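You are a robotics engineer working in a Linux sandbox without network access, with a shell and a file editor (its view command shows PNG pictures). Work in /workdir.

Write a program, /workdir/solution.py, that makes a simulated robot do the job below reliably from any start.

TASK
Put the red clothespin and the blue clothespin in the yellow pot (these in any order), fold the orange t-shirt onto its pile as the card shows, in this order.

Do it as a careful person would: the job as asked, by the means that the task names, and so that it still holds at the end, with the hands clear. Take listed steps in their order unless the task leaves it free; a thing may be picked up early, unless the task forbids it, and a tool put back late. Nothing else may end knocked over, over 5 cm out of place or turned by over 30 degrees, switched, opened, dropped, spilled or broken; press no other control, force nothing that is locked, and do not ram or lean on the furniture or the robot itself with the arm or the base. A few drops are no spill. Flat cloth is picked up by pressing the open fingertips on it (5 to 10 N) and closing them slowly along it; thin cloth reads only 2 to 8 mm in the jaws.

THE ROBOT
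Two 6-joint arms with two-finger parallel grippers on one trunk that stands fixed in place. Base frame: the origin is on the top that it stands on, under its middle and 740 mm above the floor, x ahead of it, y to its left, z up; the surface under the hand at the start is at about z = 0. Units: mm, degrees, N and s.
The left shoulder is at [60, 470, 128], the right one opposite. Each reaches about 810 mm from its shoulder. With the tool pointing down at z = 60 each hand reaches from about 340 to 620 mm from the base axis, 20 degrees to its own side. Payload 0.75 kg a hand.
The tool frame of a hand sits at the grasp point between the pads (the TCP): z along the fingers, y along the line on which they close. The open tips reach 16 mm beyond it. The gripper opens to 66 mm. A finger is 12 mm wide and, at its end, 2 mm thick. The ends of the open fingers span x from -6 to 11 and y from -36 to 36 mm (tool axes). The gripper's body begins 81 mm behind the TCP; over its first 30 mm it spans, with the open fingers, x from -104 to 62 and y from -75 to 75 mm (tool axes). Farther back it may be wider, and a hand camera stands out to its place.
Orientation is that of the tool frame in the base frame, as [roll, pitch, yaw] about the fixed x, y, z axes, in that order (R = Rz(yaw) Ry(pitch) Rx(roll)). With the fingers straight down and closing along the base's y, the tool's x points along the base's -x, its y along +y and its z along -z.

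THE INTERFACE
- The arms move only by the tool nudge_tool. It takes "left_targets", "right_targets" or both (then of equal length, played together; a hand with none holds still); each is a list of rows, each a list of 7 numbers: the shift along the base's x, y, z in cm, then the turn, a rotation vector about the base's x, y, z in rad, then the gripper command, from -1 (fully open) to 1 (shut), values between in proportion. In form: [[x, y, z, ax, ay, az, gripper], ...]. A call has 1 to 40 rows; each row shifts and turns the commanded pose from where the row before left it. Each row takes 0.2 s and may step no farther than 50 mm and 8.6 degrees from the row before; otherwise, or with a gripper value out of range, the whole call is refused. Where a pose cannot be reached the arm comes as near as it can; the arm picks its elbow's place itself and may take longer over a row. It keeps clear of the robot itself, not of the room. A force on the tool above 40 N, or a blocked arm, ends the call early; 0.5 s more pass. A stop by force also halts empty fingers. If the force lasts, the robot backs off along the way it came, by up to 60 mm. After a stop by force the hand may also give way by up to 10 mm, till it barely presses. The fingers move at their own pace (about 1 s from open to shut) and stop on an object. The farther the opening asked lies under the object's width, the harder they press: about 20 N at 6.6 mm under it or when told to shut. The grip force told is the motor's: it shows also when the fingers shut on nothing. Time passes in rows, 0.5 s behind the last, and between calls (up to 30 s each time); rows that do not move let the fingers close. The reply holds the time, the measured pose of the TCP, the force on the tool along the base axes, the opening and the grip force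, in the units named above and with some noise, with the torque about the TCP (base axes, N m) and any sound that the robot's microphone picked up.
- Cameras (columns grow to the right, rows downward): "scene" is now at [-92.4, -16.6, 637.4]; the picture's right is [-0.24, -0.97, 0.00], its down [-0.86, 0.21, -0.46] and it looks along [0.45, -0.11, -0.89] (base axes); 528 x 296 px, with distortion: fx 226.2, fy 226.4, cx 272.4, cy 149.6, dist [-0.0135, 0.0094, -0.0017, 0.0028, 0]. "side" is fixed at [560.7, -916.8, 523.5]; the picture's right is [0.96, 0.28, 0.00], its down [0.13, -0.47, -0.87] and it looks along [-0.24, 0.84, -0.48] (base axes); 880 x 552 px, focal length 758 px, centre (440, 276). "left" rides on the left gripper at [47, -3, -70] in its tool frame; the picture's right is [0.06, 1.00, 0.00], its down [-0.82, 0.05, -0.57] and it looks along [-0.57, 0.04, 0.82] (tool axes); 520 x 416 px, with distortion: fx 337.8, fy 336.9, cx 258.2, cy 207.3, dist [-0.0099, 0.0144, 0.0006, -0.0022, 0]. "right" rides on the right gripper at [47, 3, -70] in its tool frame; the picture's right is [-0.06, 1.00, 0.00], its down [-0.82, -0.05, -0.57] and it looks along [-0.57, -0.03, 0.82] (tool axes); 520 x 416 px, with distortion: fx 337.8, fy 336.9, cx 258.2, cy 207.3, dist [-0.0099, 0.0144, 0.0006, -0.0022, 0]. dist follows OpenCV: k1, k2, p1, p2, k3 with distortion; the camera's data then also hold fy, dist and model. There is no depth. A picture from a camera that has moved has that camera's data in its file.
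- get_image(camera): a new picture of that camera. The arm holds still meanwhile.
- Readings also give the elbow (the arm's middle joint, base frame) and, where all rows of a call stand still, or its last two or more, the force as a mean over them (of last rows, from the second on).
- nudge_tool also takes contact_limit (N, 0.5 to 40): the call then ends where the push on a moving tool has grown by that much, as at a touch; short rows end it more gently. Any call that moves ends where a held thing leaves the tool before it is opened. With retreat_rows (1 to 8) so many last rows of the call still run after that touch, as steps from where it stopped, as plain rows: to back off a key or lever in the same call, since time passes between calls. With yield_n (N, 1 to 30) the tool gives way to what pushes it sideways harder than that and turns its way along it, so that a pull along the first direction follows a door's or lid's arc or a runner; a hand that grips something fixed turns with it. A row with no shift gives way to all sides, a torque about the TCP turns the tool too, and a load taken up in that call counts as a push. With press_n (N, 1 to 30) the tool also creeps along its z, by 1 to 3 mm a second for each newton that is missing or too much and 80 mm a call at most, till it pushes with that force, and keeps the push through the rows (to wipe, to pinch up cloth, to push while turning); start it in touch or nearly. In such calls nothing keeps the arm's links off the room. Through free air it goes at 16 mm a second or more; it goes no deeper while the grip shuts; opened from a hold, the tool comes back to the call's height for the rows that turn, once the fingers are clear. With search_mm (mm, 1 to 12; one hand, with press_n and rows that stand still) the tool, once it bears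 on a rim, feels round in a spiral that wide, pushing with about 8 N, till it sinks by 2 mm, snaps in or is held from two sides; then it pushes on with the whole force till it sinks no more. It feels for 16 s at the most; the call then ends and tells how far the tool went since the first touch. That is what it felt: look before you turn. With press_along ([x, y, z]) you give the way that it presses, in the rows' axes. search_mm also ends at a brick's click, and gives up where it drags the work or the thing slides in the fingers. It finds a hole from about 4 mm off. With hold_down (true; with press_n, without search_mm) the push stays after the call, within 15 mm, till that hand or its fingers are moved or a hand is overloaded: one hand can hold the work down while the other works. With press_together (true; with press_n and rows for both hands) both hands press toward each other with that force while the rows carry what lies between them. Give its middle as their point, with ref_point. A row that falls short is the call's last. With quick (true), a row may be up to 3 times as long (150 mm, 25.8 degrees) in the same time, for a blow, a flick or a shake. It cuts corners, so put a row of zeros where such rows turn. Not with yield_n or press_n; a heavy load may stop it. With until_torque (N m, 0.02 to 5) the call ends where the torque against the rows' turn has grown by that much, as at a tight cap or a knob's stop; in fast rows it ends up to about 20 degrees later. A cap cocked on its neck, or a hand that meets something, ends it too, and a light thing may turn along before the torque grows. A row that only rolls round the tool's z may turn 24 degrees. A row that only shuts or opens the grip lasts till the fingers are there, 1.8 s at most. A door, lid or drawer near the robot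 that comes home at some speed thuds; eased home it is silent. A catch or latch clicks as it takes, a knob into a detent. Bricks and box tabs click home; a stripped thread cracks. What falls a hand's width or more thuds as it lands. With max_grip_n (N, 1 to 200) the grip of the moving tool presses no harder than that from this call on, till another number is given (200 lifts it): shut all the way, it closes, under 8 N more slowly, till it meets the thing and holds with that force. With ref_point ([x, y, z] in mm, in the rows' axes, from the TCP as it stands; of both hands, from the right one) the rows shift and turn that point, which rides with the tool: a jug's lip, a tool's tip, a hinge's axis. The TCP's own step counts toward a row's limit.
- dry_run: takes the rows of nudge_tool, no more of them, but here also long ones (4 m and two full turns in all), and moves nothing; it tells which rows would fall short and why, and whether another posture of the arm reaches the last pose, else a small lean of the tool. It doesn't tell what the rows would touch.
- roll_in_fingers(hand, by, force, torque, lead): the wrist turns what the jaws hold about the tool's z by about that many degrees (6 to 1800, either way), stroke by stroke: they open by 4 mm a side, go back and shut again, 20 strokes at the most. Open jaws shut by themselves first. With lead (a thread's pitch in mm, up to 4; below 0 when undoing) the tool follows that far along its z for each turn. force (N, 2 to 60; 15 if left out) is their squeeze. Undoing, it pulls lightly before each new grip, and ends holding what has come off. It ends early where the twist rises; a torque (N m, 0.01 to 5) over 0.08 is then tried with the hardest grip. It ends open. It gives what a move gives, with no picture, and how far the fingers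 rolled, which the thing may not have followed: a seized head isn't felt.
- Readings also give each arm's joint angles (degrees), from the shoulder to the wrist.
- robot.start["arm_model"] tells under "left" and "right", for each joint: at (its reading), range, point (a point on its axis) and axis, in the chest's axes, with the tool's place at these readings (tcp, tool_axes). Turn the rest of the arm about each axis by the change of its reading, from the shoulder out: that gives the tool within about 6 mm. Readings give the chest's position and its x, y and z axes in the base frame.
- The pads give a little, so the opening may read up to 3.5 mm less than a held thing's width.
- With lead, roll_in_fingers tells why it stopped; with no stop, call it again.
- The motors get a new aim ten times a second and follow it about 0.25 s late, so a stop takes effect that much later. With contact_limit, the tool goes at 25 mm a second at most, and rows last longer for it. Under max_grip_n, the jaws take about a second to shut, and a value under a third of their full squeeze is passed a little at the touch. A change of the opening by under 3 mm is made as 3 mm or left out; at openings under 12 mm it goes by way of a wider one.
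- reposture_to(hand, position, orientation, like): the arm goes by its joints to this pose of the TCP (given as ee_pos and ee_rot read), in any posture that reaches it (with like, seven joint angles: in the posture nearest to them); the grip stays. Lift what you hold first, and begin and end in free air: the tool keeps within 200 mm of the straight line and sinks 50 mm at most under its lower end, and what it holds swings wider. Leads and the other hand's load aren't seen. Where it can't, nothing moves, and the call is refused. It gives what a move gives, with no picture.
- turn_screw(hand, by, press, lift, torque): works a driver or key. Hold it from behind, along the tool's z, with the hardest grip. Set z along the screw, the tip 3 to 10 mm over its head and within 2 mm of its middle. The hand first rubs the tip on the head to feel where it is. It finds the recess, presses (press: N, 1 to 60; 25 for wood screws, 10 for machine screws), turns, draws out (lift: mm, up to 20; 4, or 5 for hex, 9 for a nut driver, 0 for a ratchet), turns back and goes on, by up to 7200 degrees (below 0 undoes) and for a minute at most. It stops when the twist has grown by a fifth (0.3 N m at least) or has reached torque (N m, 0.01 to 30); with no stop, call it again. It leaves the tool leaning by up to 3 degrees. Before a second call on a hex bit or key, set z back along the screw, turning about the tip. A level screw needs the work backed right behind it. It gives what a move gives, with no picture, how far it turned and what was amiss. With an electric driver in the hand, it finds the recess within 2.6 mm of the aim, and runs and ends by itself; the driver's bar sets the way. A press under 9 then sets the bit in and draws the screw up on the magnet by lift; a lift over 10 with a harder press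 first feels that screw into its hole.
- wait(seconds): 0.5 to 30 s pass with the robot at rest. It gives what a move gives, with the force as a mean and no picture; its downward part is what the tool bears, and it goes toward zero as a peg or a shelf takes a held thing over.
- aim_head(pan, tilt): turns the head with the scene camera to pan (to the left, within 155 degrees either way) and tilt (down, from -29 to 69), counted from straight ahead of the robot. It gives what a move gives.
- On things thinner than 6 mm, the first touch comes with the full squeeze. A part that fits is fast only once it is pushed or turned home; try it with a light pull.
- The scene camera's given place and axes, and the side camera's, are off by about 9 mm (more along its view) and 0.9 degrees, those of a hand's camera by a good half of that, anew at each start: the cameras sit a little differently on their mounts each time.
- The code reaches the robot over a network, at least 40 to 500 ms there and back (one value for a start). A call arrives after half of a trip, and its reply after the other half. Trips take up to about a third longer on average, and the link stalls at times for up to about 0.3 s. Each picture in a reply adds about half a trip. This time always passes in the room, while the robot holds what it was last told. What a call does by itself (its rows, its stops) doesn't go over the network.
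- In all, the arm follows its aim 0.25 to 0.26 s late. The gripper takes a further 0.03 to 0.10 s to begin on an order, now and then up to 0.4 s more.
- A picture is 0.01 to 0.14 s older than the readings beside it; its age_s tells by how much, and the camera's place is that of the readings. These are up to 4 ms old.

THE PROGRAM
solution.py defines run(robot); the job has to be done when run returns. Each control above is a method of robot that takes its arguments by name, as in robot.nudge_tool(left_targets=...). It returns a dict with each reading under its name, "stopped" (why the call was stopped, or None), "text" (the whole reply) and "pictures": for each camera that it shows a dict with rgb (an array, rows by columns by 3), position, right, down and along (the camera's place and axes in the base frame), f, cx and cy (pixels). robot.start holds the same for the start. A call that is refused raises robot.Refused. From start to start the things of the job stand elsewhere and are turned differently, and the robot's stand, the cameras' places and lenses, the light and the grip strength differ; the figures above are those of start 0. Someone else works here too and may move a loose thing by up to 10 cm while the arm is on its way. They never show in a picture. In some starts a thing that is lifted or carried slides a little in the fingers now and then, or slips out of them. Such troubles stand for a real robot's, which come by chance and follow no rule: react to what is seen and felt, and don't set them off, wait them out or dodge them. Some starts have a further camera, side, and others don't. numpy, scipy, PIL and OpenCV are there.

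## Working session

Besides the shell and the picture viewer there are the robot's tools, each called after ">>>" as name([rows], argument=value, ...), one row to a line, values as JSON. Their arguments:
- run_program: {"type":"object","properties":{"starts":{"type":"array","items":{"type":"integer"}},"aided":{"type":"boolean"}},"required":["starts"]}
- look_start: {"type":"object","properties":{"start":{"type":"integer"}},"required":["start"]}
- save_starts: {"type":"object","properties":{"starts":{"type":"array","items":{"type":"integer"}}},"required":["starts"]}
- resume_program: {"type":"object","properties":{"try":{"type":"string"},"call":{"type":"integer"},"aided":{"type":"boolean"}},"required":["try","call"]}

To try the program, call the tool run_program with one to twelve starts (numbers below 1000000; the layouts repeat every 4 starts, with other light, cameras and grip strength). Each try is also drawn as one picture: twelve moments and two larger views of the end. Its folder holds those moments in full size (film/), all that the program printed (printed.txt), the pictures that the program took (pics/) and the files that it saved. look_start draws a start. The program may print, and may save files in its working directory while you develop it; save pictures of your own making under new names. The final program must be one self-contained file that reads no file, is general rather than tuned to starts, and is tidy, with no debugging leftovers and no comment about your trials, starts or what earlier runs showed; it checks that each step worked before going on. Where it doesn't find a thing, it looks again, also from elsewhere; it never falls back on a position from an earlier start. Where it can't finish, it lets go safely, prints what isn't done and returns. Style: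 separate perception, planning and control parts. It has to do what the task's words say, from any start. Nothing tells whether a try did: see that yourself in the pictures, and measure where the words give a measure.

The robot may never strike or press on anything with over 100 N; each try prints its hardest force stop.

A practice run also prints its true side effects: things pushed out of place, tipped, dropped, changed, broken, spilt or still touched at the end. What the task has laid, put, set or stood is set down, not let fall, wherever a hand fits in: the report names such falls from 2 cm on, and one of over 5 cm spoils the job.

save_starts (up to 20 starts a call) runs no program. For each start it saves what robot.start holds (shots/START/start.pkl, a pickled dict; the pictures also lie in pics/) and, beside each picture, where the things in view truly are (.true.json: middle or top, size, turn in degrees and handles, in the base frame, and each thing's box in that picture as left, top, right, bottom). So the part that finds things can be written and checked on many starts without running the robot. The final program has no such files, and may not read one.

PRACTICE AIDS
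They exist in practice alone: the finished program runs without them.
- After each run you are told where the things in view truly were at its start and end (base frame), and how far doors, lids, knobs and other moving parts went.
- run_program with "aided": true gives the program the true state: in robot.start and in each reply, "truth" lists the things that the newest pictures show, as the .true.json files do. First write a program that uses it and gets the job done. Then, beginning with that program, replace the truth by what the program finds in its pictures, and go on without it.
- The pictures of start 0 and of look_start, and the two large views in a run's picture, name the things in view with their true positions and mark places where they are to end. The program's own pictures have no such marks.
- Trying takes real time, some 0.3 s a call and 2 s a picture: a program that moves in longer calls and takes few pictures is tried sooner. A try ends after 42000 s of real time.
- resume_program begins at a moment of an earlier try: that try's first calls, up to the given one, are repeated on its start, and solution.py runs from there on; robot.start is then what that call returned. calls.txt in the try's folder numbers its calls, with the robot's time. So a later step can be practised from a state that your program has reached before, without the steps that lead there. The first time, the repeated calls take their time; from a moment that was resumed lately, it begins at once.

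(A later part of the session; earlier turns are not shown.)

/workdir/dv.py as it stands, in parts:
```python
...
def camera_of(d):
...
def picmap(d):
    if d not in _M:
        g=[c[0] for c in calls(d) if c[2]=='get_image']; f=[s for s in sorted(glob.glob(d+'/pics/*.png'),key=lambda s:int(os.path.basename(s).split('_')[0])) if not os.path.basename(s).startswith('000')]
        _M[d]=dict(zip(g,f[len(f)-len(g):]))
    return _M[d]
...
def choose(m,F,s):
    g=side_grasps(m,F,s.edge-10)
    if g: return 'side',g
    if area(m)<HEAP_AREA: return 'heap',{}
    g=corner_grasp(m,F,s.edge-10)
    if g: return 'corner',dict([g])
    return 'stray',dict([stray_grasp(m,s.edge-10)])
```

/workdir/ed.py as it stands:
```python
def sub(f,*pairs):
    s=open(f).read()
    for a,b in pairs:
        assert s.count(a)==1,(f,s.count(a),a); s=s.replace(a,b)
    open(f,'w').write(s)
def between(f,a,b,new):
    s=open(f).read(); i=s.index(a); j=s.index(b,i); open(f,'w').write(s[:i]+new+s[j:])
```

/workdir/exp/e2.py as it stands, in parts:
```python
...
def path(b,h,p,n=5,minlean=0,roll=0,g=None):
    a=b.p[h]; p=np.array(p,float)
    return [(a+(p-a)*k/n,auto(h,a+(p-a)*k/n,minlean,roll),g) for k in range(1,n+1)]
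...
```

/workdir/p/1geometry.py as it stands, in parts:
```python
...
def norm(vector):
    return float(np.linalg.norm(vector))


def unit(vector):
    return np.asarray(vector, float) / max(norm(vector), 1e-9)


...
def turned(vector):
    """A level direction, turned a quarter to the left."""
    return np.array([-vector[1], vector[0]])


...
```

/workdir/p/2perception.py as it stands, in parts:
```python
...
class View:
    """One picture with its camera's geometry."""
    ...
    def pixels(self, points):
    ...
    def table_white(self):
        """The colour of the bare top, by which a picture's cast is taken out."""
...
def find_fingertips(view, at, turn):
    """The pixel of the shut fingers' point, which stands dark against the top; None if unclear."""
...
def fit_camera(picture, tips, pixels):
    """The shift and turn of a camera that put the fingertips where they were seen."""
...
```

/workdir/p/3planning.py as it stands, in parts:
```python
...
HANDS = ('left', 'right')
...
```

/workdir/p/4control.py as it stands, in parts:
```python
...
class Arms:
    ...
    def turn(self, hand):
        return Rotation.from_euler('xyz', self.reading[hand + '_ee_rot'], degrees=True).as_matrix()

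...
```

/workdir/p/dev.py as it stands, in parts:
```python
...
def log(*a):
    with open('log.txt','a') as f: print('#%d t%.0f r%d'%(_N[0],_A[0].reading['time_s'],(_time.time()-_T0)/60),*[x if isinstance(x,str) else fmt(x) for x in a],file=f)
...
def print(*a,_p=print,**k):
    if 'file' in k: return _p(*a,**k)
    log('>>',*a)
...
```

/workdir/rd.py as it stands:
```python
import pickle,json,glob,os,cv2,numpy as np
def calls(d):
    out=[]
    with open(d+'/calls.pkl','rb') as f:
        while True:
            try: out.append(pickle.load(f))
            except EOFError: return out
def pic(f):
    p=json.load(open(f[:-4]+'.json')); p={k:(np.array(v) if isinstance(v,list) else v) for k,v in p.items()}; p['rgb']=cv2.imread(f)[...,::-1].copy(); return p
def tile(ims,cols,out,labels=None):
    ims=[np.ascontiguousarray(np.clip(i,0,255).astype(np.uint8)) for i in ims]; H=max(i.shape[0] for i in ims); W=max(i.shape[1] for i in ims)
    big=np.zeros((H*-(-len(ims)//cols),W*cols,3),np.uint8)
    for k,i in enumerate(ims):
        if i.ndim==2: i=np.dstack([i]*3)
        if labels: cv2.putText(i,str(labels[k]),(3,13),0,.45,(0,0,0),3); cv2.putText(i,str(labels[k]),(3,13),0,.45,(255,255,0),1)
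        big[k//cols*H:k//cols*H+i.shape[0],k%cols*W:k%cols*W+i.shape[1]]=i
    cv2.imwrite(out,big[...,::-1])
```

View /workdir/tmp/a.png

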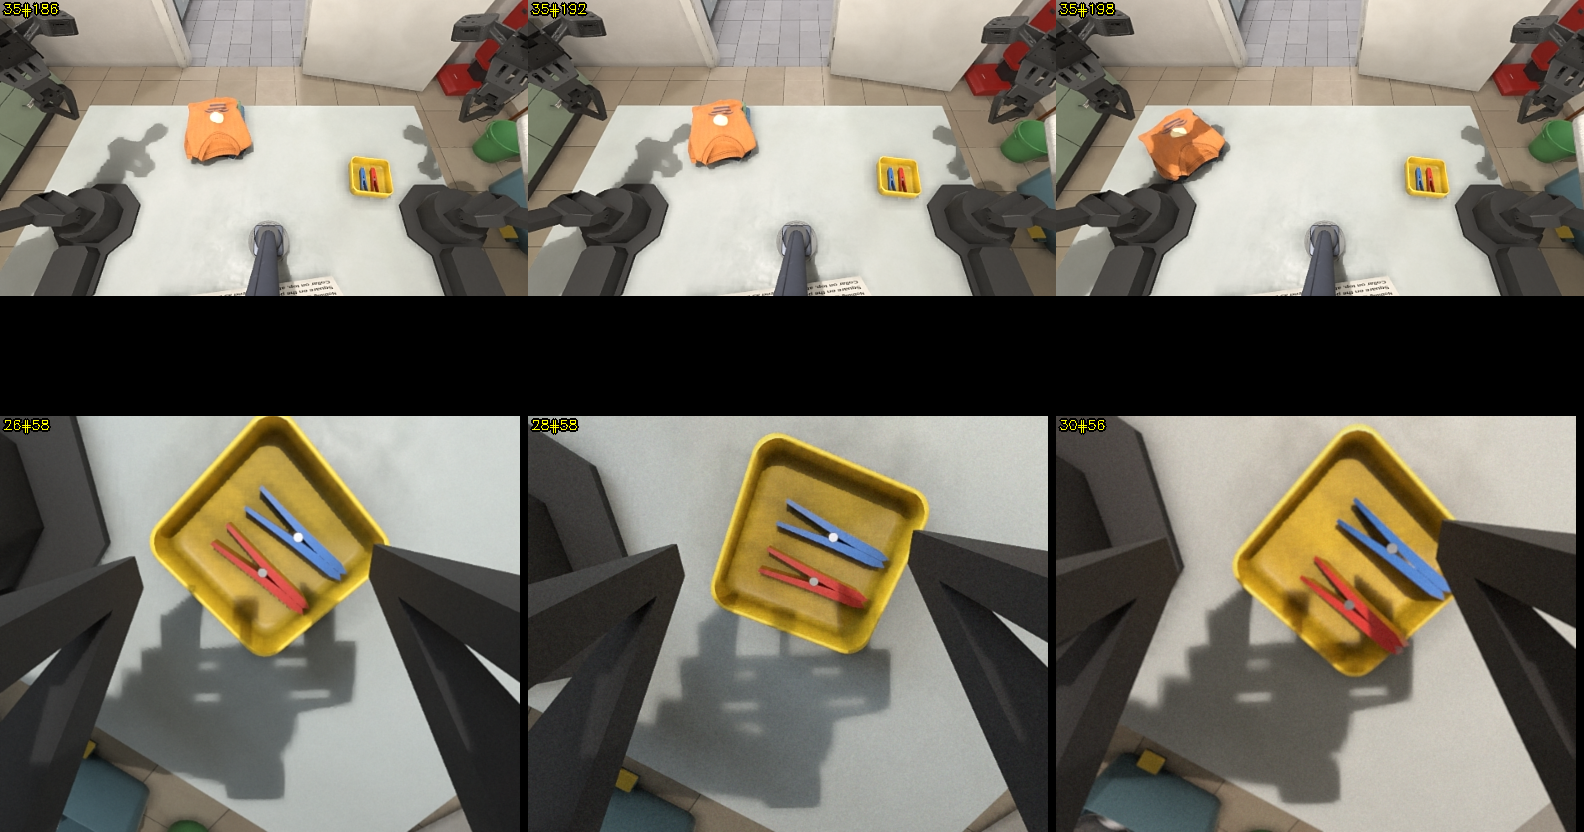

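```bash
cd /workdir && cat > sdz.py <<'E'
# sdz.py RUN st#a-b..: side pictures, cropped about a base-frame point (env AT, R)
from dv import *
run=sys.argv[1]; ims=[];lab=[]; AT=np.array(eval(os.environ.get('AT','(260,-20,20)')),float); R=float(os.environ.get('R',230)); W=int(os.environ.get('W',620)); AS=float(os.environ.get('AS',.55))
for a in sys.argv[2:]:
    st,r=a.split('#'); n0,n1=map(int,(r+'-'+r).split('-')[:2]); d=f'runs/{run}_start{st}'
    for n,f in picmap(d).items():
        if n0<=n<=n1 and 'side' in f:
            v=View(pic(f)); c=v.pixels(AT); s=W/(2*R*v.lens[0,0]/norm(AT-v.eye)); H=int(W*AS)
            ims.append(cv2.warpAffine(v.rgb,np.array([[s,0,W/2-s*c[0]],[0,s,H/2-s*c[1]]]),(W,H),flags=cv2.INTER_CUBIC)); lab.append(f'{st}#{n}')
tile(ims,int(os.environ.get('COLS',3)),'tmp/a.png',lab)
E
R=190 AS=.62 W=480 COLS=4 ./py sdz.py 022 24#131-150 25#162-181 28#191-210 30#155-166
```

```text
(no output)
```

View /workdir/tmp/a.png

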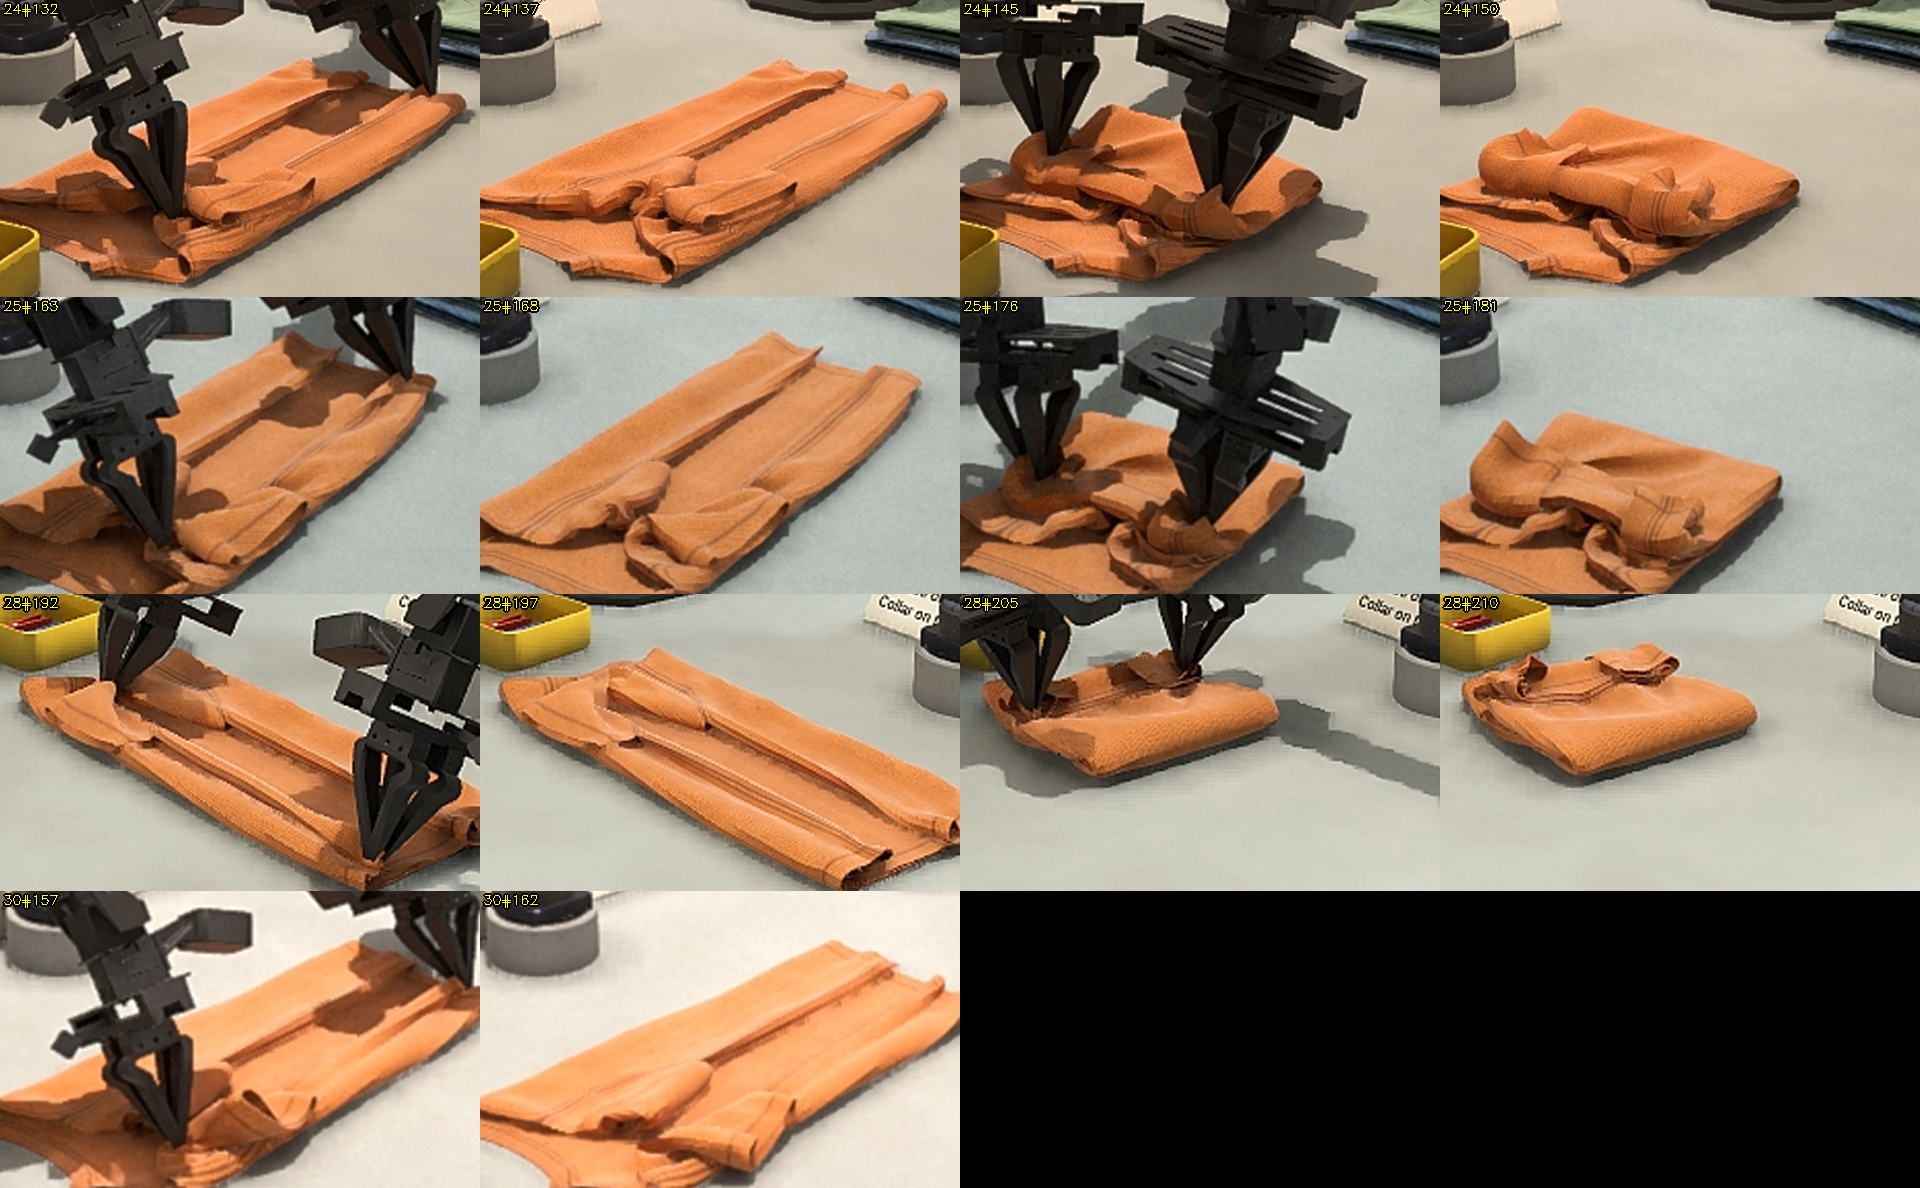

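```bash
cd /workdir && ./py - <<'E'
from dv import *
for st in (24,25,26,28,29,31,35):
    d=f'runs/022_start{st}'; C=calls(d); L=open(d+'/log.txt').read().split('\n')
    n0=[int(l.split()[0][1:]) for l in L if 'g54' in l and 'pinch {' in l][0]
    print(st)
    for c in C:
        if n0+3<c[0]<n0+15:
            r=c[4]; T={t['name']:t for t in r.get('truth') or []}; s=''
            if c[2]=='nudge_tool':
                for h in HANDS:
                    R=Rotation.from_euler('xyz',r[h+'_ee_rot'],degrees=True).as_matrix(); s+=' %s g%.1f'%((np.array(r[h+'_ee_pos'])+16*R[:,2]).round().astype(int),r[h+'_finger_gap'])
                print('  ',c[0],s)
            elif 'folded green t-shirt' in T or 'orange t-shirt' in T:
                g=T.get('folded green t-shirt'); o=T.get('orange t-shirt'); print('  ',c[0],c[3]['camera'],g and (g['centre'][:2],g['yaw']),o and (o['centre'],o['neck']))
E
```

```text
24
   163  [353 -31   9] g4.9 [230 -34  13] g6.4
   164 left ([296.0, 165.0], 94.0) ([284.0, -109.0, 13.0], [265.0, -228.0, 2.0])
   165 right ([296.0, 165.0], 94.0) ([284.0, -109.0, 13.0], [265.0, -228.0, 2.0])
   166  [121 213 224] g4.1 [131  89 216] g5.5
   167 side ([296.0, 165.0], 94.0) ([123.0, 143.0, 126.0], [107.0, 126.0, 9.0])
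   168  [371 239  57] g4.1 [373 120  62] g5.2
   169 side ([307.0, 167.0], 97.0) ([285.0, 164.0, 55.0], [185.0, 131.0, 27.0])
   170  [444 272 136] g29.9 [446  63 106] g30.2
   171  [198 399 282] g66.1 [ 196 -396  276] g66.1
   172 scene ([316.0, 164.0], 103.0) ([296.0, 156.0, 54.0], [202.0, 110.0, 24.0])
   173 side ([316.0, 164.0], 103.0) ([296.0, 156.0, 54.0], [202.0, 110.0, 24.0])
25
   194  [325 -44  14] g7.1 [200 -45  14] g6.9
   195 left ([250.0, 177.0], 73.0) ([255.0, -119.0, 14.0], [239.0, -240.0, 2.0])
   196 right ([250.0, 177.0], 73.0) ([255.0, -119.0, 14.0], [239.0, -240.0, 2.0])
   197  [103 283 235] g6.6 [ 76 162 226] g5.7
   198 side ([250.0, 177.0], 73.0) ([95.0, 222.0, 144.0], [61.0, 223.0, 15.0])
   199  [347 216  60] g7.0 [320  95  53] g5.9
   200 side ([256.0, 174.0], 74.0) ([252.0, 172.0, 57.0], [135.0, 184.0, 37.0])
   201  [429 219 129] g30.0 [387  46 114] g30.0
   202  [201 399 283] g65.9 [ 204 -397  280] g65.9
   203 scene ([261.0, 175.0], 71.0) ([256.0, 172.0, 57.0], [139.0, 189.0, 35.0])
   204 side ([261.0, 175.0], 71.0) ([256.0, 172.0, 57.0], [139.0, 189.0, 35.0])
26
   225  [352 -52   6] g5.3 [227 -38   8] g4.6
   226 left ([318.0, 155.0], 85.0) ([280.0, -112.0, 14.0], [259.0, -218.0, 2.0])
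   227 right ([318.0, 155.0], 85.0) ([280.0, -112.0, 14.0], [259.0, -218.0, 2.0])
   228  [147 230 205] g5.0 [135 108 195] g3.9
   229 side ([318.0, 155.0], 85.0) ([148.0, 163.0, 111.0], [122.0, 169.0, 4.0])
   230  [392 216  58] g5.0 [372 100  69] g3.7
   231 side ([326.0, 158.0], 88.0) ([297.0, 160.0, 57.0], [210.0, 168.0, 39.0])
   232  [468 234 133] g30.0 [444  39 105] g29.7
   233  [200 399 281] g66.0 [ 196 -398  277] g65.7
   234 scene ([326.0, 157.0], 88.0) ([296.0, 158.0, 56.0], [209.0, 166.0, 37.0])
   235 side ([326.0, 157.0], 88.0) ([296.0, 158.0, 56.0], [209.0, 166.0, 37.0])
28
   223  [332 -38  10] g4.8 [208 -35  13] g5.4
   224 left ([287.0, 169.0], 92.0) ([265.0, -115.0, 13.0], [261.0, -231.0, 2.0])
   225 right ([287.0, 169.0], 92.0) ([265.0, -115.0, 13.0], [261.0, -231.0, 2.0])
   226  [117 225 226] g4.8 [121 101 218] g4.4
   227 side ([287.0, 169.0], 92.0) ([120.0, 163.0, 130.0], [99.0, 167.0, 8.0])
   228  [368 241  57] g4.8 [369 121  60] g4.1
   229 side ([300.0, 172.0], 95.0) ([281.0, 174.0, 57.0], [172.0, 163.0, 33.0])
   230  [446 268 136] g29.9 [441  65 106] g29.9
   231  [199 399 280] g66.0 [ 198 -397  277] g66.0
   232 scene ([300.0, 172.0], 95.0) ([281.0, 173.0, 57.0], [173.0, 159.0, 30.0])
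   233 side ([300.0, 172.0], 95.0) ([281.0, 173.0, 57.0], [173.0, 159.0, 30.0])
29
   217  [305 -33  16] g7.2 [181 -27  14] g5.1
   218 left ([249.0, 185.0], 73.0) ([237.0, -103.0, 14.0], [250.0, -222.0, 2.0])
   219 right ([249.0, 185.0], 73.0) ([237.0, -103.0, 14.0], [250.0, -222.0, 2.0])
   220  [102 293 235] g6.3 [ 72 175 230] g4.2
   221 side ([249.0, 185.0], 73.0) ([91.0, 236.0, 147.0], [68.0, 268.0, 23.0])
   222  [347 222  59] g6.6 [315 102  52] g4.2
   223 side ([254.0, 183.0], 73.0) ([254.0, 186.0, 58.0], [148.0, 243.0, 39.0])
   224  [427 221 128] g30.6 [384  53 114] g30.0
   225  [201 395 284] g66.0 [ 197 -399  279] g66.0
   226 scene ([261.0, 184.0], 69.0) ([260.0, 187.0, 58.0], [156.0, 249.0, 38.0])
   227 side ([261.0, 184.0], 69.0) ([260.0, 187.0, 58.0], [156.0, 249.0, 38.0])
31
   249  [329 -24  13] g5.3 [207 -21  15] g5.0
   250 left ([344.0, 174.0], 100.0) ([257.0, -103.0, 13.0], [244.0, -220.0, 2.0])
   251 right ([344.0, 174.0], 100.0) ([257.0, -103.0, 13.0], [244.0, -220.0, 2.0])
   252  [169 205 231] g4.7 [187  88 224] g4.3
   253 side ([344.0, 174.0], 100.0) ([176.0, 147.0, 134.0], [142.0, 147.0, 12.0])
   254  [416 253  59] g5.0 [434 142  59] g4.0
   255 side ([357.0, 178.0], 102.0) ([344.0, 179.0, 57.0], [244.0, 138.0, 34.0])
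   256  [441 260  60] g29.8 [448 145  66] g29.8
35
   176  [329 -48  14] g7.0 [206 -35  16] g4.5
   177 left ([349.0, 173.0], 101.0) ([253.0, -113.0, 13.0], [240.0, -225.0, 2.0])
   178 right ([349.0, 173.0], 101.0) ([253.0, -113.0, 13.0], [240.0, -225.0, 2.0])
   179  [168 200 218] g6.0 [193  81 214] g3.8
   180 side ([349.0, 173.0], 101.0) ([179.0, 136.0, 130.0], [150.0, 143.0, 12.0])
   181  [410 252  58] g6.2 [433 138  58] g3.8
   182 side ([356.0, 175.0], 102.0) ([347.0, 171.0, 56.0], [245.0, 135.0, 40.0])
   183  [442 259  62] g30.2 [453 142  63] g29.5
   184  [443 259  63] g66.0 [459 141  75] g65.0
   185  [207 399 291] g66.0 [ 209 -400  286] g65.5
   186 scene ([359.0, 178.0], 94.0) ([349.0, 175.0, 57.0], [243.0, 151.0, 40.0])
```

```bash
cd /workdir && cat > cal.py <<'E'
from dv import *
def shots(d):
    C={c[0]:c for c in calls(d)}; n1=int([l for l in open(d+'/log.txt') if ' camera ' in l][0].split()[0][1:])
    sc=[(n,s) for n,s in picmap(d).items() if n<=n1]; out=[]
    for n,s in sc[1:]:
        r=[c for k,c in sorted(C.items()) if k<=n and 'left_ee_pos' in c[4]][-1][4]; v=View(pic(s))
        for h in HANDS:
            R=Rotation.from_euler('xyz',r[h+'_ee_rot'],degrees=True).as_matrix(); at=np.array(r[h+'_ee_pos'])+16*R[:,2]
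            if r[h+'_finger_gap']<25 and at[2]<130: out.append((v,at,R,h))
    return pic(sc[0][1]),out
if __name__=='__main__':
    ims=[];lab=[]
    for a in sys.argv[1:]:
        d=glob.glob(f'runs/02[1-9]_start{a}')[0]; p0,S=shots(d); cam=camera_of(d); V=View(p0,*cam); row=[]
        for v,at,R,h in S:
            p=find_fingertips(v,at,R); c=V.pixels(at); z=6; W=200
            M=np.array([[z,0,W/2-z*c[0]],[0,z,W/2-z*c[1]]]); im=cv2.warpAffine(v.rgb,M,(W,W),flags=cv2.INTER_CUBIC)
            cv2.circle(im,(W//2,W//2),4,(0,255,0),1)
            if p is not None: cv2.circle(im,tuple((M@[*p,1]).astype(int).tolist()),4,(255,0,0),1)
            row.append(im)
        row+=[np.zeros((200,200,3),np.uint8)]*(8-len(row)); ims+=row; lab+=[a]+['']*7
    tile(ims,8,'tmp/a.png',lab)
E
./py cal.py 24 25 30 31 32
```

```text
(no output)
```

View /workdir/tmp/a.png

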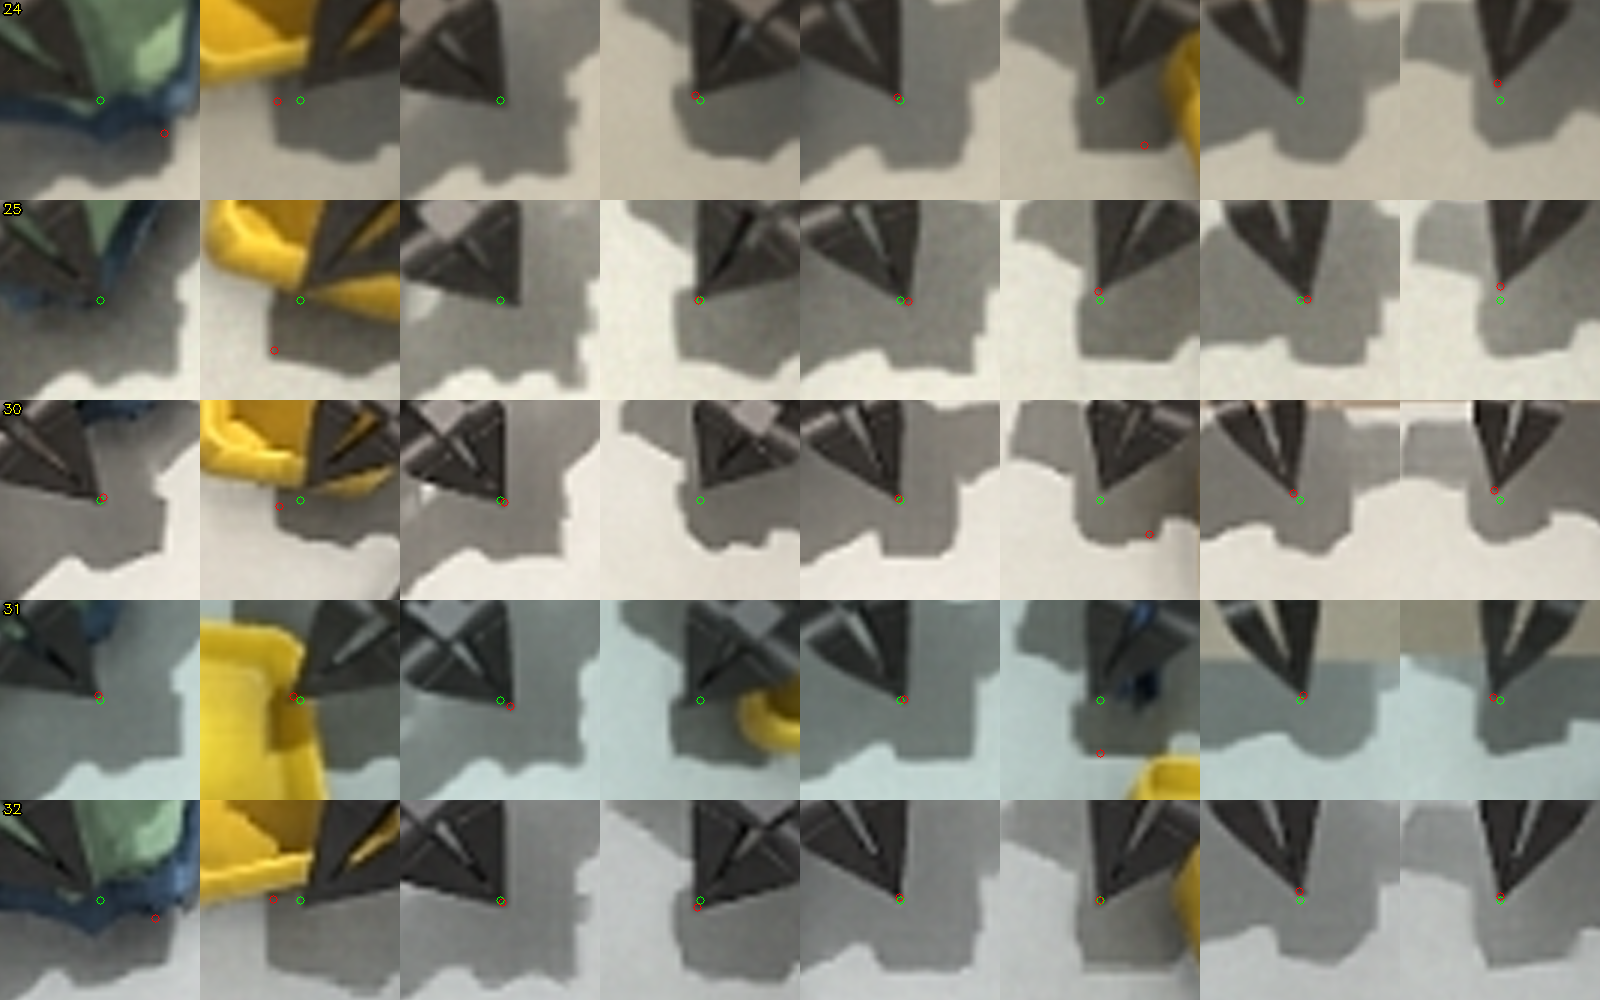

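```bash
cd /workdir && python3 - <<'E'
from ed import *
between('p/2perception.py','def find_fingertips','def fit_camera','''def find_fingertips(view, at, turn):
    """The pixel of the shut fingers' point, which is darker than its shadow on the top; None if unclear."""
    tip, root = view.pixels([at, at - 36 * turn[:, 2]])
    way = unit(tip - root)
    scale = norm(at - view.eye) / view.lens[0, 0]
    along, across = np.mgrid[-70:60, -60:61] / scale
    pixels = (tip + along[..., None] * way + across[..., None] * turned(way)).astype(np.float32)
    light = cv2.remap((view.rgb / view.table_white()).max(2).astype(np.float32), pixels, None, cv2.INTER_CUBIC)
    dark = light < np.percentile(light[10:50, 35:-35], 20) + .11
    labels = cv2.connectedComponents(dark.astype(np.uint8))[1]
    finger = labels == np.bincount(labels[10:50][dark[10:50]]).argmax()
    last = np.flatnonzero(finger.any(1))[-1]
    if 25 < last < 125 and finger[last - 8].sum() <= 22 and finger[last - 20].sum() <= 36:
        return pixels[last, int(round(np.nonzero(finger[last - 4:last + 1])[1].mean()))]
    return None


''')
E
cat > tmp/c2.py <<'E'
import sys; sys.path.insert(0,'/workdir')
from cal import *
E=[]
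for d in sorted(glob.glob('runs/02[12]_start*')):
    p0,S=shots(d); S=[s for s in S if abs(s[1][1])<280]; D=[(s,find_fingertips(*s[:3])) for s in S]; ok=[(s,p) for s,p in D if p is not None]
    tips=np.array([s[1] for s,p in ok]); cam=fit_camera(p0,tips,np.array([p for s,p in ok])); V=View(p0,*cam)
    def ground(p,z): return least_squares(lambda q:V.pixels([*q,z])-p,[250,0]).x
    e={(s[3][0],int(round(s[1][0]/125))):ground(p,s[1][2])-s[1][:2] for s,p in ok}
    print(d[-2:],len(ok),'/',len(S),cam[0].round(),' '.join('%s%d(%3d,%3d)'%(*k,*v) for k,v in sorted(e.items())))
E
./py tmp/c2.py
```

```text
12 6 / 6 [-4. -4.  2.] l1( -3, -4) l2(  1,  0) l3(  4,  0) r1( -2,  3) r2(  0,  1) r3(  3,  0)
13 5 / 6 [-6.  1. 10.] l2(  0, -8) l3( -1, -9) r1( -1,  6) r2(  2,  3) r3(  2,  0)
14 6 / 6 [ 16.   2. -16.] l1( -2,  0) l2(  0,  1) l3(  4,  4) r1(  0, -1) r2(  0, -2) r3(  2, -2)
15 4 / 6 [ 3. -2.  6.] l1( -2, -4) l2( -1,  0) l3(  0,  0) r3(  1,  9)
16 6 / 6 [-5.  3. -0.] l1( -2, -3) l2(  0,  0) l3(  3,  0) r1( -1,  1) r2(  2,  0) r3(  1,  1)
17 4 / 6 [-4. -3. 10.] l2( -1, -5) l3( -2, -4) r2(  1,  9) r3(  2,  5)
18 6 / 6 [-1.  3. -2.] l1( -1, -2) l2(  0,  0) l3(  2,  2) r1(  1,  0) r2(  0,  0) r3(  0,  0)
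19 4 / 6 [ 4. -2.  2.] l1( -5, -2) l2(  0,  1) l3(  4,  0) r3(  0,  1)
20 6 / 6 [-2.  0.  5.] l1( -2, -4) l2(  0, -1) l3(  6,  0) r1( -1,  3) r2(  0,  1) r3(  4,  1)
21 6 / 6 [3. 0. 1.] l1( -2, -2) l2(  0,  0) l3(  4,  0) r1( -5,  3) r2(  0,  1) r3(  6, -2)
22 6 / 6 [ 2.  3. -4.] l1(  0,  0) l2(  0,  0) l3(  3,  2) r1(  0,  0) r2(  0, -1) r3(  0,  0)
23 5 / 6 [-8.  5.  6.] l1(  0, -6) l2(  0, -3) l3(  0, -3) r1( -1,  6) r3(  5,  3)
24 5 / 6 [ 3. -3.  6.] l2( -4, -3) l3(  0,  0) r1( -1,  1) r2(  0,  0) r3(  5,  0)
25 6 / 6 [-8. -0.  6.] l1( -1, -3) l2(  1, -1) l3(  1, -2) r1( -2,  5) r2(  1,  2) r3(  5,  0)
26 6 / 6 [-5. -0.  1.] l1(  0, -1) l2(  2,  0) l3(  2,  1) r1(  1,  0) r2( -2,  0) r3( -3,  0)
27 4 / 6 [-4. -0.  1.] l1( -1, -4) l2(  0,  0) l3(  1,  0) r3(  1,  7)
28 6 / 6 [3. 2. 6.] l1( -2, -2) l2(  2,  0) l3(  6,  0) r1( -3,  3) r2( -1,  0) r3(  0,  0)
29 5 / 6 [-2. -1. 10.] l2( -2, -5) l3(  0, -5) r1( -1,  5) r2(  1,  1) r3(  4,  0)
30 6 / 6 [ 0. -2. -0.] l1( -1, -2) l2(  0,  0) l3(  4,  3) r1(  0,  0) r2(  0, -1) r3(  0,  2)
31 5 / 6 [-3.  2.  7.] l1( -1, -5) l2(  1, -1) l3(  3, -1) r1( -3,  7) r3(  2,  3)
32 5 / 6 [ 4. -3. 10.] l2( -1, -2) l3(  0,  0) r1( -1,  0) r2(  0,  1) r3(  0,  0)
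33 6 / 6 [-6. -1.  4.] l1( -1, -2) l2(  0,  0) l3(  1, -2) r1( -3,  6) r2(  2,  1) r3(  5,  0)
34 5 / 6 [ 4.  0. -8.] l1( -1,  0) l2(  0,  1) l3(  3,  2) r2( -1, -2) r3(  1, -1)
35 4 / 6 [-0. -1.  4.] l1( -2, -1) l2(  0,  0) l3(  0,  0) r3(  0,  6)
```

```bash
cd /workdir && sed -i 's/s.edge-10/s.edge/g' dv.py && K=2.3 COLS=7 PER=28 ./py fits.py 022 ds 27 33 31 29 2>&1 | tail -1
```

```text
33 0.14362335205078125
```

View /workdir/tmp/a0.png

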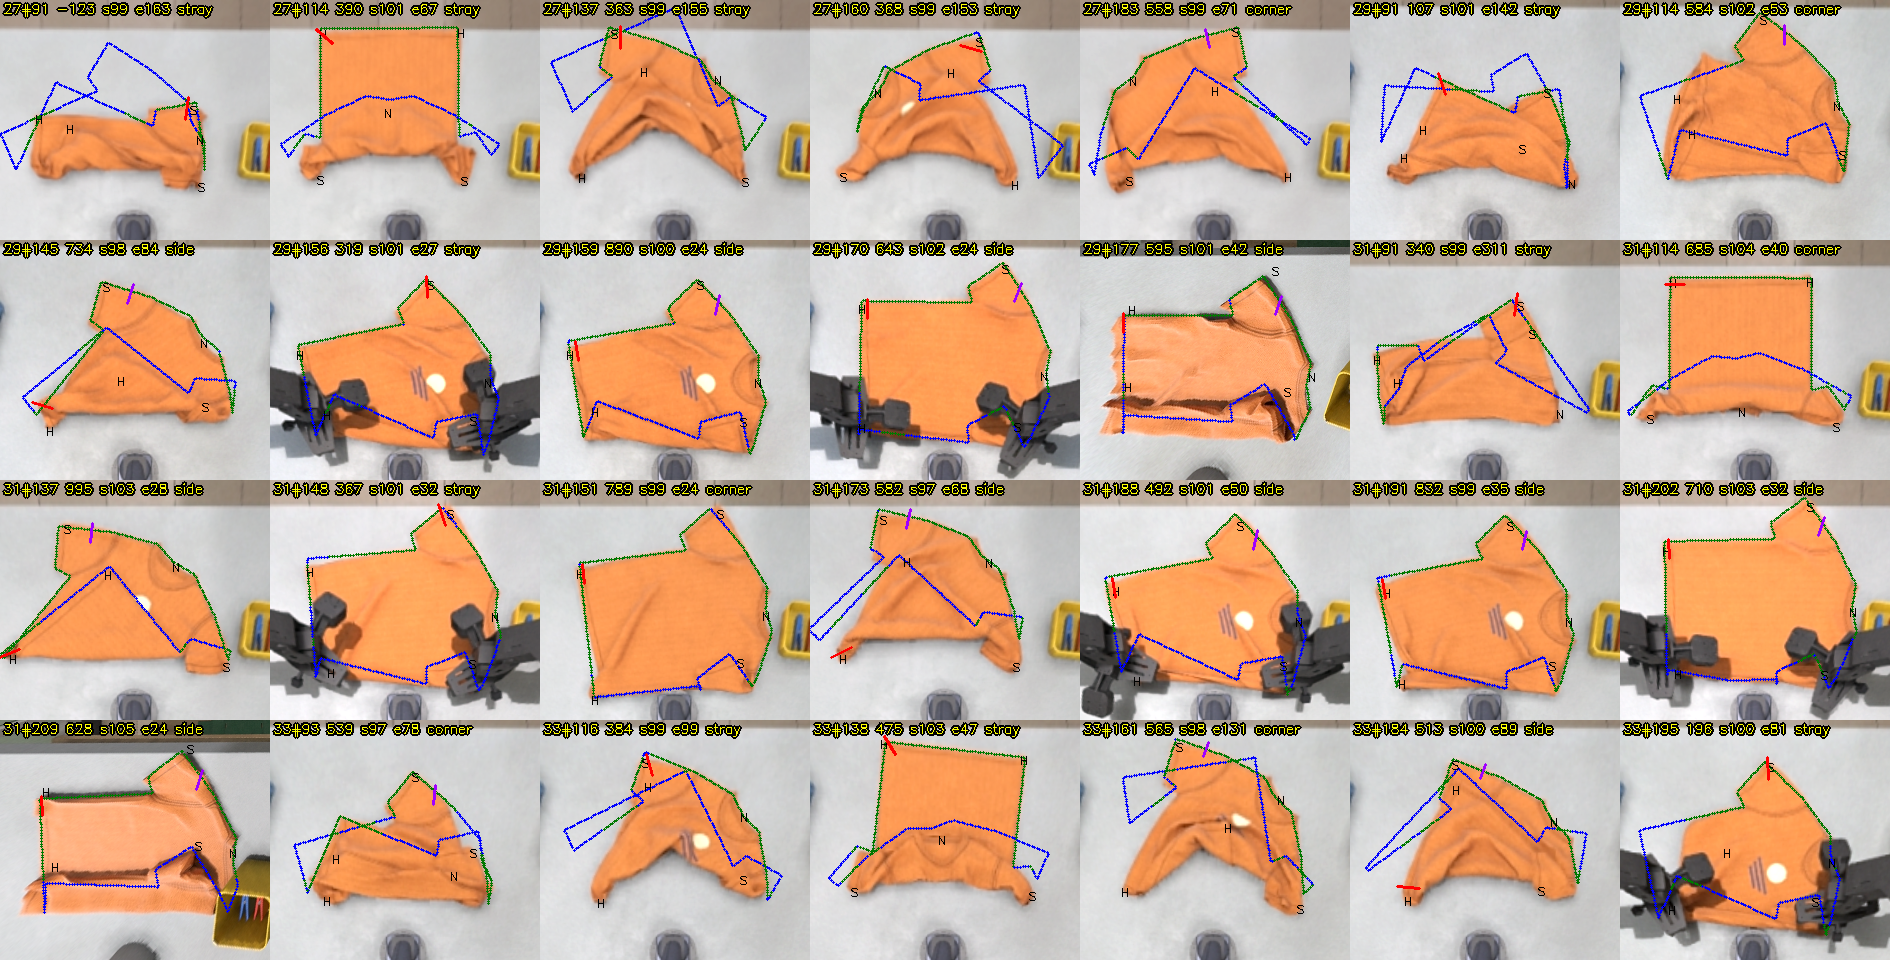

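```bash
cd /workdir && cat > ten.py <<'E'
from dv import *
run=sys.argv[1]
for d in sorted(glob.glob(f'runs/{run}_start*')):
    L=open(d+'/log.txt').read().split('\n'); C={c[0]:c for c in calls(d)}; idx=[i for i,l in enumerate(L) if ' pull ' in l]
    for a,b in zip(idx[::2],idx[1::2]):
        na,nb=(int(L[i].split()[0][1:]) for i in (a,b)); nxt=[l for l in L[b:] if ' fit ' in l]; lg=[l for l in L[b:] if 'let go' in l]
        if not nxt: continue
        def st(n):
            n=max(k for k in C if k<=n and C[k][2]=='nudge_tool'); r=C[n][4]
            P=[np.array(r[h+'_ee_pos'])+16*Rotation.from_euler('xyz',r[h+'_ee_rot'],degrees=True).as_matrix()[:,2] for h in HANDS]
            return norm(P[0]-P[1]),C[n][5]['left'][0][1]-C[n][5]['right'][0][1],r['right_ft_force'][1],r['left_ft_force'][1]
        T={}
        for k in sorted(C):
            if k<=nb:
                for t in C[k][4].get('truth') or []: T[t['name']]=t
        o=T['orange t-shirt']; P=np.array(o['own_corners']+[o['neck']]); top=''.join('HHSSN'[i]+str(i) for i in sorted(np.argsort(-P[:,2])[:2],key=lambda i:-P[i,1]))
        nl=int(lg[0].split()[0][1:])
        print(d[-2:],nb,top,'slack %.0f/%.0f F %.1f %.1f'%st(na),' taut %.0f/%.0f F %.1f %.1f'%st(nb),' d %.1f'%(float(L[b].split()[-1])-float(L[a].split()[-1])),' end %.0f'%st(nl)[0],'fit',nxt[0].split()[4])
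E
./py ten.py 022
```

```text
24 86 H0N4 slack 346/245 F 2.0 6.7  taut 457/345 F 5.1 -2.3  d 6.1  end 414 fit 674
25 81 H0S2 slack 343/246 F -3.7 6.8  taut 454/345 F 6.9 1.2  d 8.1  end 400 fit 596
25 103 H0S2 slack 348/249 F -0.2 2.6  taut 454/345 F 3.3 -2.7  d 4.4  end 431 fit 915
26 91 N4H0 slack 345/256 F -7.6 6.4  taut 452/345 F 4.6 0.6  d 9.0  end 394 fit -165
26 114 H1S3 slack 346/211 F 0.1 -2.2  taut 457/345 F 0.7 1.8  d -1.8  end 458 fit 883
27 86 H1S2 slack 344/237 F -10.7 6.4  taut 418/345 F 2.9 -12.6  d 16.4  end 349 fit 2
27 109 S3S2 slack 350/236 F -10.8 3.1  taut 453/345 F 11.1 -7.7  d 16.4  end 352 fit 403
27 132 H0S2 slack 345/256 F -5.9 6.3  taut 452/345 F 9.4 -4.9  d 13.3  end 365 fit 370
27 155 S3H1 slack 345/242 F -6.6 1.9  taut 453/345 F 7.0 -7.3  d 11.4  end 375 fit 371
27 178 S2H0 slack 341/205 F -7.1 2.4  taut 449/345 F 7.3 -6.8  d 11.8  end 373 fit 552
28 132 H0N4 slack 344/215 F -3.3 2.7  taut 448/345 F 3.7 1.1  d 4.3  end 428 fit 667
29 86 H0N4 slack 347/241 F -6.3 1.7  taut 446/345 F 2.9 -7.3  d 9.1  end 395 fit 107
29 109 H1S2 slack 346/190 F -7.3 5.7  taut 425/345 F 0.9 -11.2  d 12.5  end 373 fit 584
29 140 H1S3 slack 347/163 F -3.0 1.6  taut 449/345 F 7.3 -2.3  d 7.1  end 406 fit 734
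30 87 N4H0 slack 346/171 F -6.1 4.5  taut 448/345 F 8.2 -0.1  d 9.4  end 387 fit 395
30 110 H1S3 slack 344/271 F -7.6 0.7  taut 455/345 F -2.2 -3.9  d 4.9  end 425 fit 885
30 187 S2S3 slack 347/203 F -1.4 4.4  taut 447/345 F 2.8 -3.0  d 5.8  end 415 fit 588
30 210 H1S3 slack 347/216 F -8.7 3.5  taut 459/345 F 1.3 0.8  d 6.3  end 413 fit 869
31 86 H1N4 slack 341/273 F -1.4 6.9  taut 424/345 F 14.1 -3.9  d 13.2  end 366 fit 340
31 109 S3S2 slack 348/212 F 1.6 6.5  taut 452/345 F 0.3 0.7  d 2.3  end 449 fit 685
31 132 H0S2 slack 343/263 F -1.9 -3.2  taut 455/345 F 8.7 4.6  d 1.3  end 457 fit 995
31 168 H1S3 slack 347/154 F -6.0 -1.3  taut 458/345 F 9.8 1.7  d 6.5  end 411 fit 582
32 86 H0S2 slack 341/275 F -5.1 2.1  taut 452/345 F 6.1 2.2  d 5.5  end 419 fit 855
33 88 H1H0 slack 342/236 F 3.3 7.2  taut 419/345 F 5.5 -12.5  d 11.0  end 376 fit 563
33 111 H0S2 slack 342/236 F -6.5 2.1  taut 452/345 F 8.0 -8.8  d 12.7  end 367 fit 390
33 133 S3S2 slack 344/239 F -7.6 6.5  taut 454/345 F -1.1 -7.2  d 10.0  end 384 fit 466
33 156 H0S2 slack 343/276 F -2.0 7.5  taut 453/345 F 3.8 -8.3  d 10.9  end 378 fit 558
33 179 H1S3 slack 347/258 F -5.6 8.6  taut 454/345 F 6.9 -9.1  d 15.1  end 355 fit 518
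33 216 H1S3 slack 347/270 F -6.2 7.7  taut 448/345 F 7.3 -4.3  d 12.8  end 366 fit 626
33 255 S3S2 slack 344/237 F 0.0 6.2  taut 451/345 F 6.6 -7.8  d 10.3  end 383 fit 457
34 85 N4H0 slack 345/193 F -0.3 4.3  taut 446/345 F 8.9 -0.5  d 7.0  end 408 fit 134
34 108 H1S3 slack 342/275 F -1.6 2.7  taut 452/345 F 7.7 -0.8  d 6.4  end 411 fit 782
34 240 S2S3 slack 344/254 F -2.9 9.0  taut 453/345 F -1.5 0.8  d 4.9  end 431 fit 778
35 85 H1S2 slack 348/142 F -7.0 -1.1  taut 436/345 F 7.5 -1.7  d 7.6  end 401 fit 948
```

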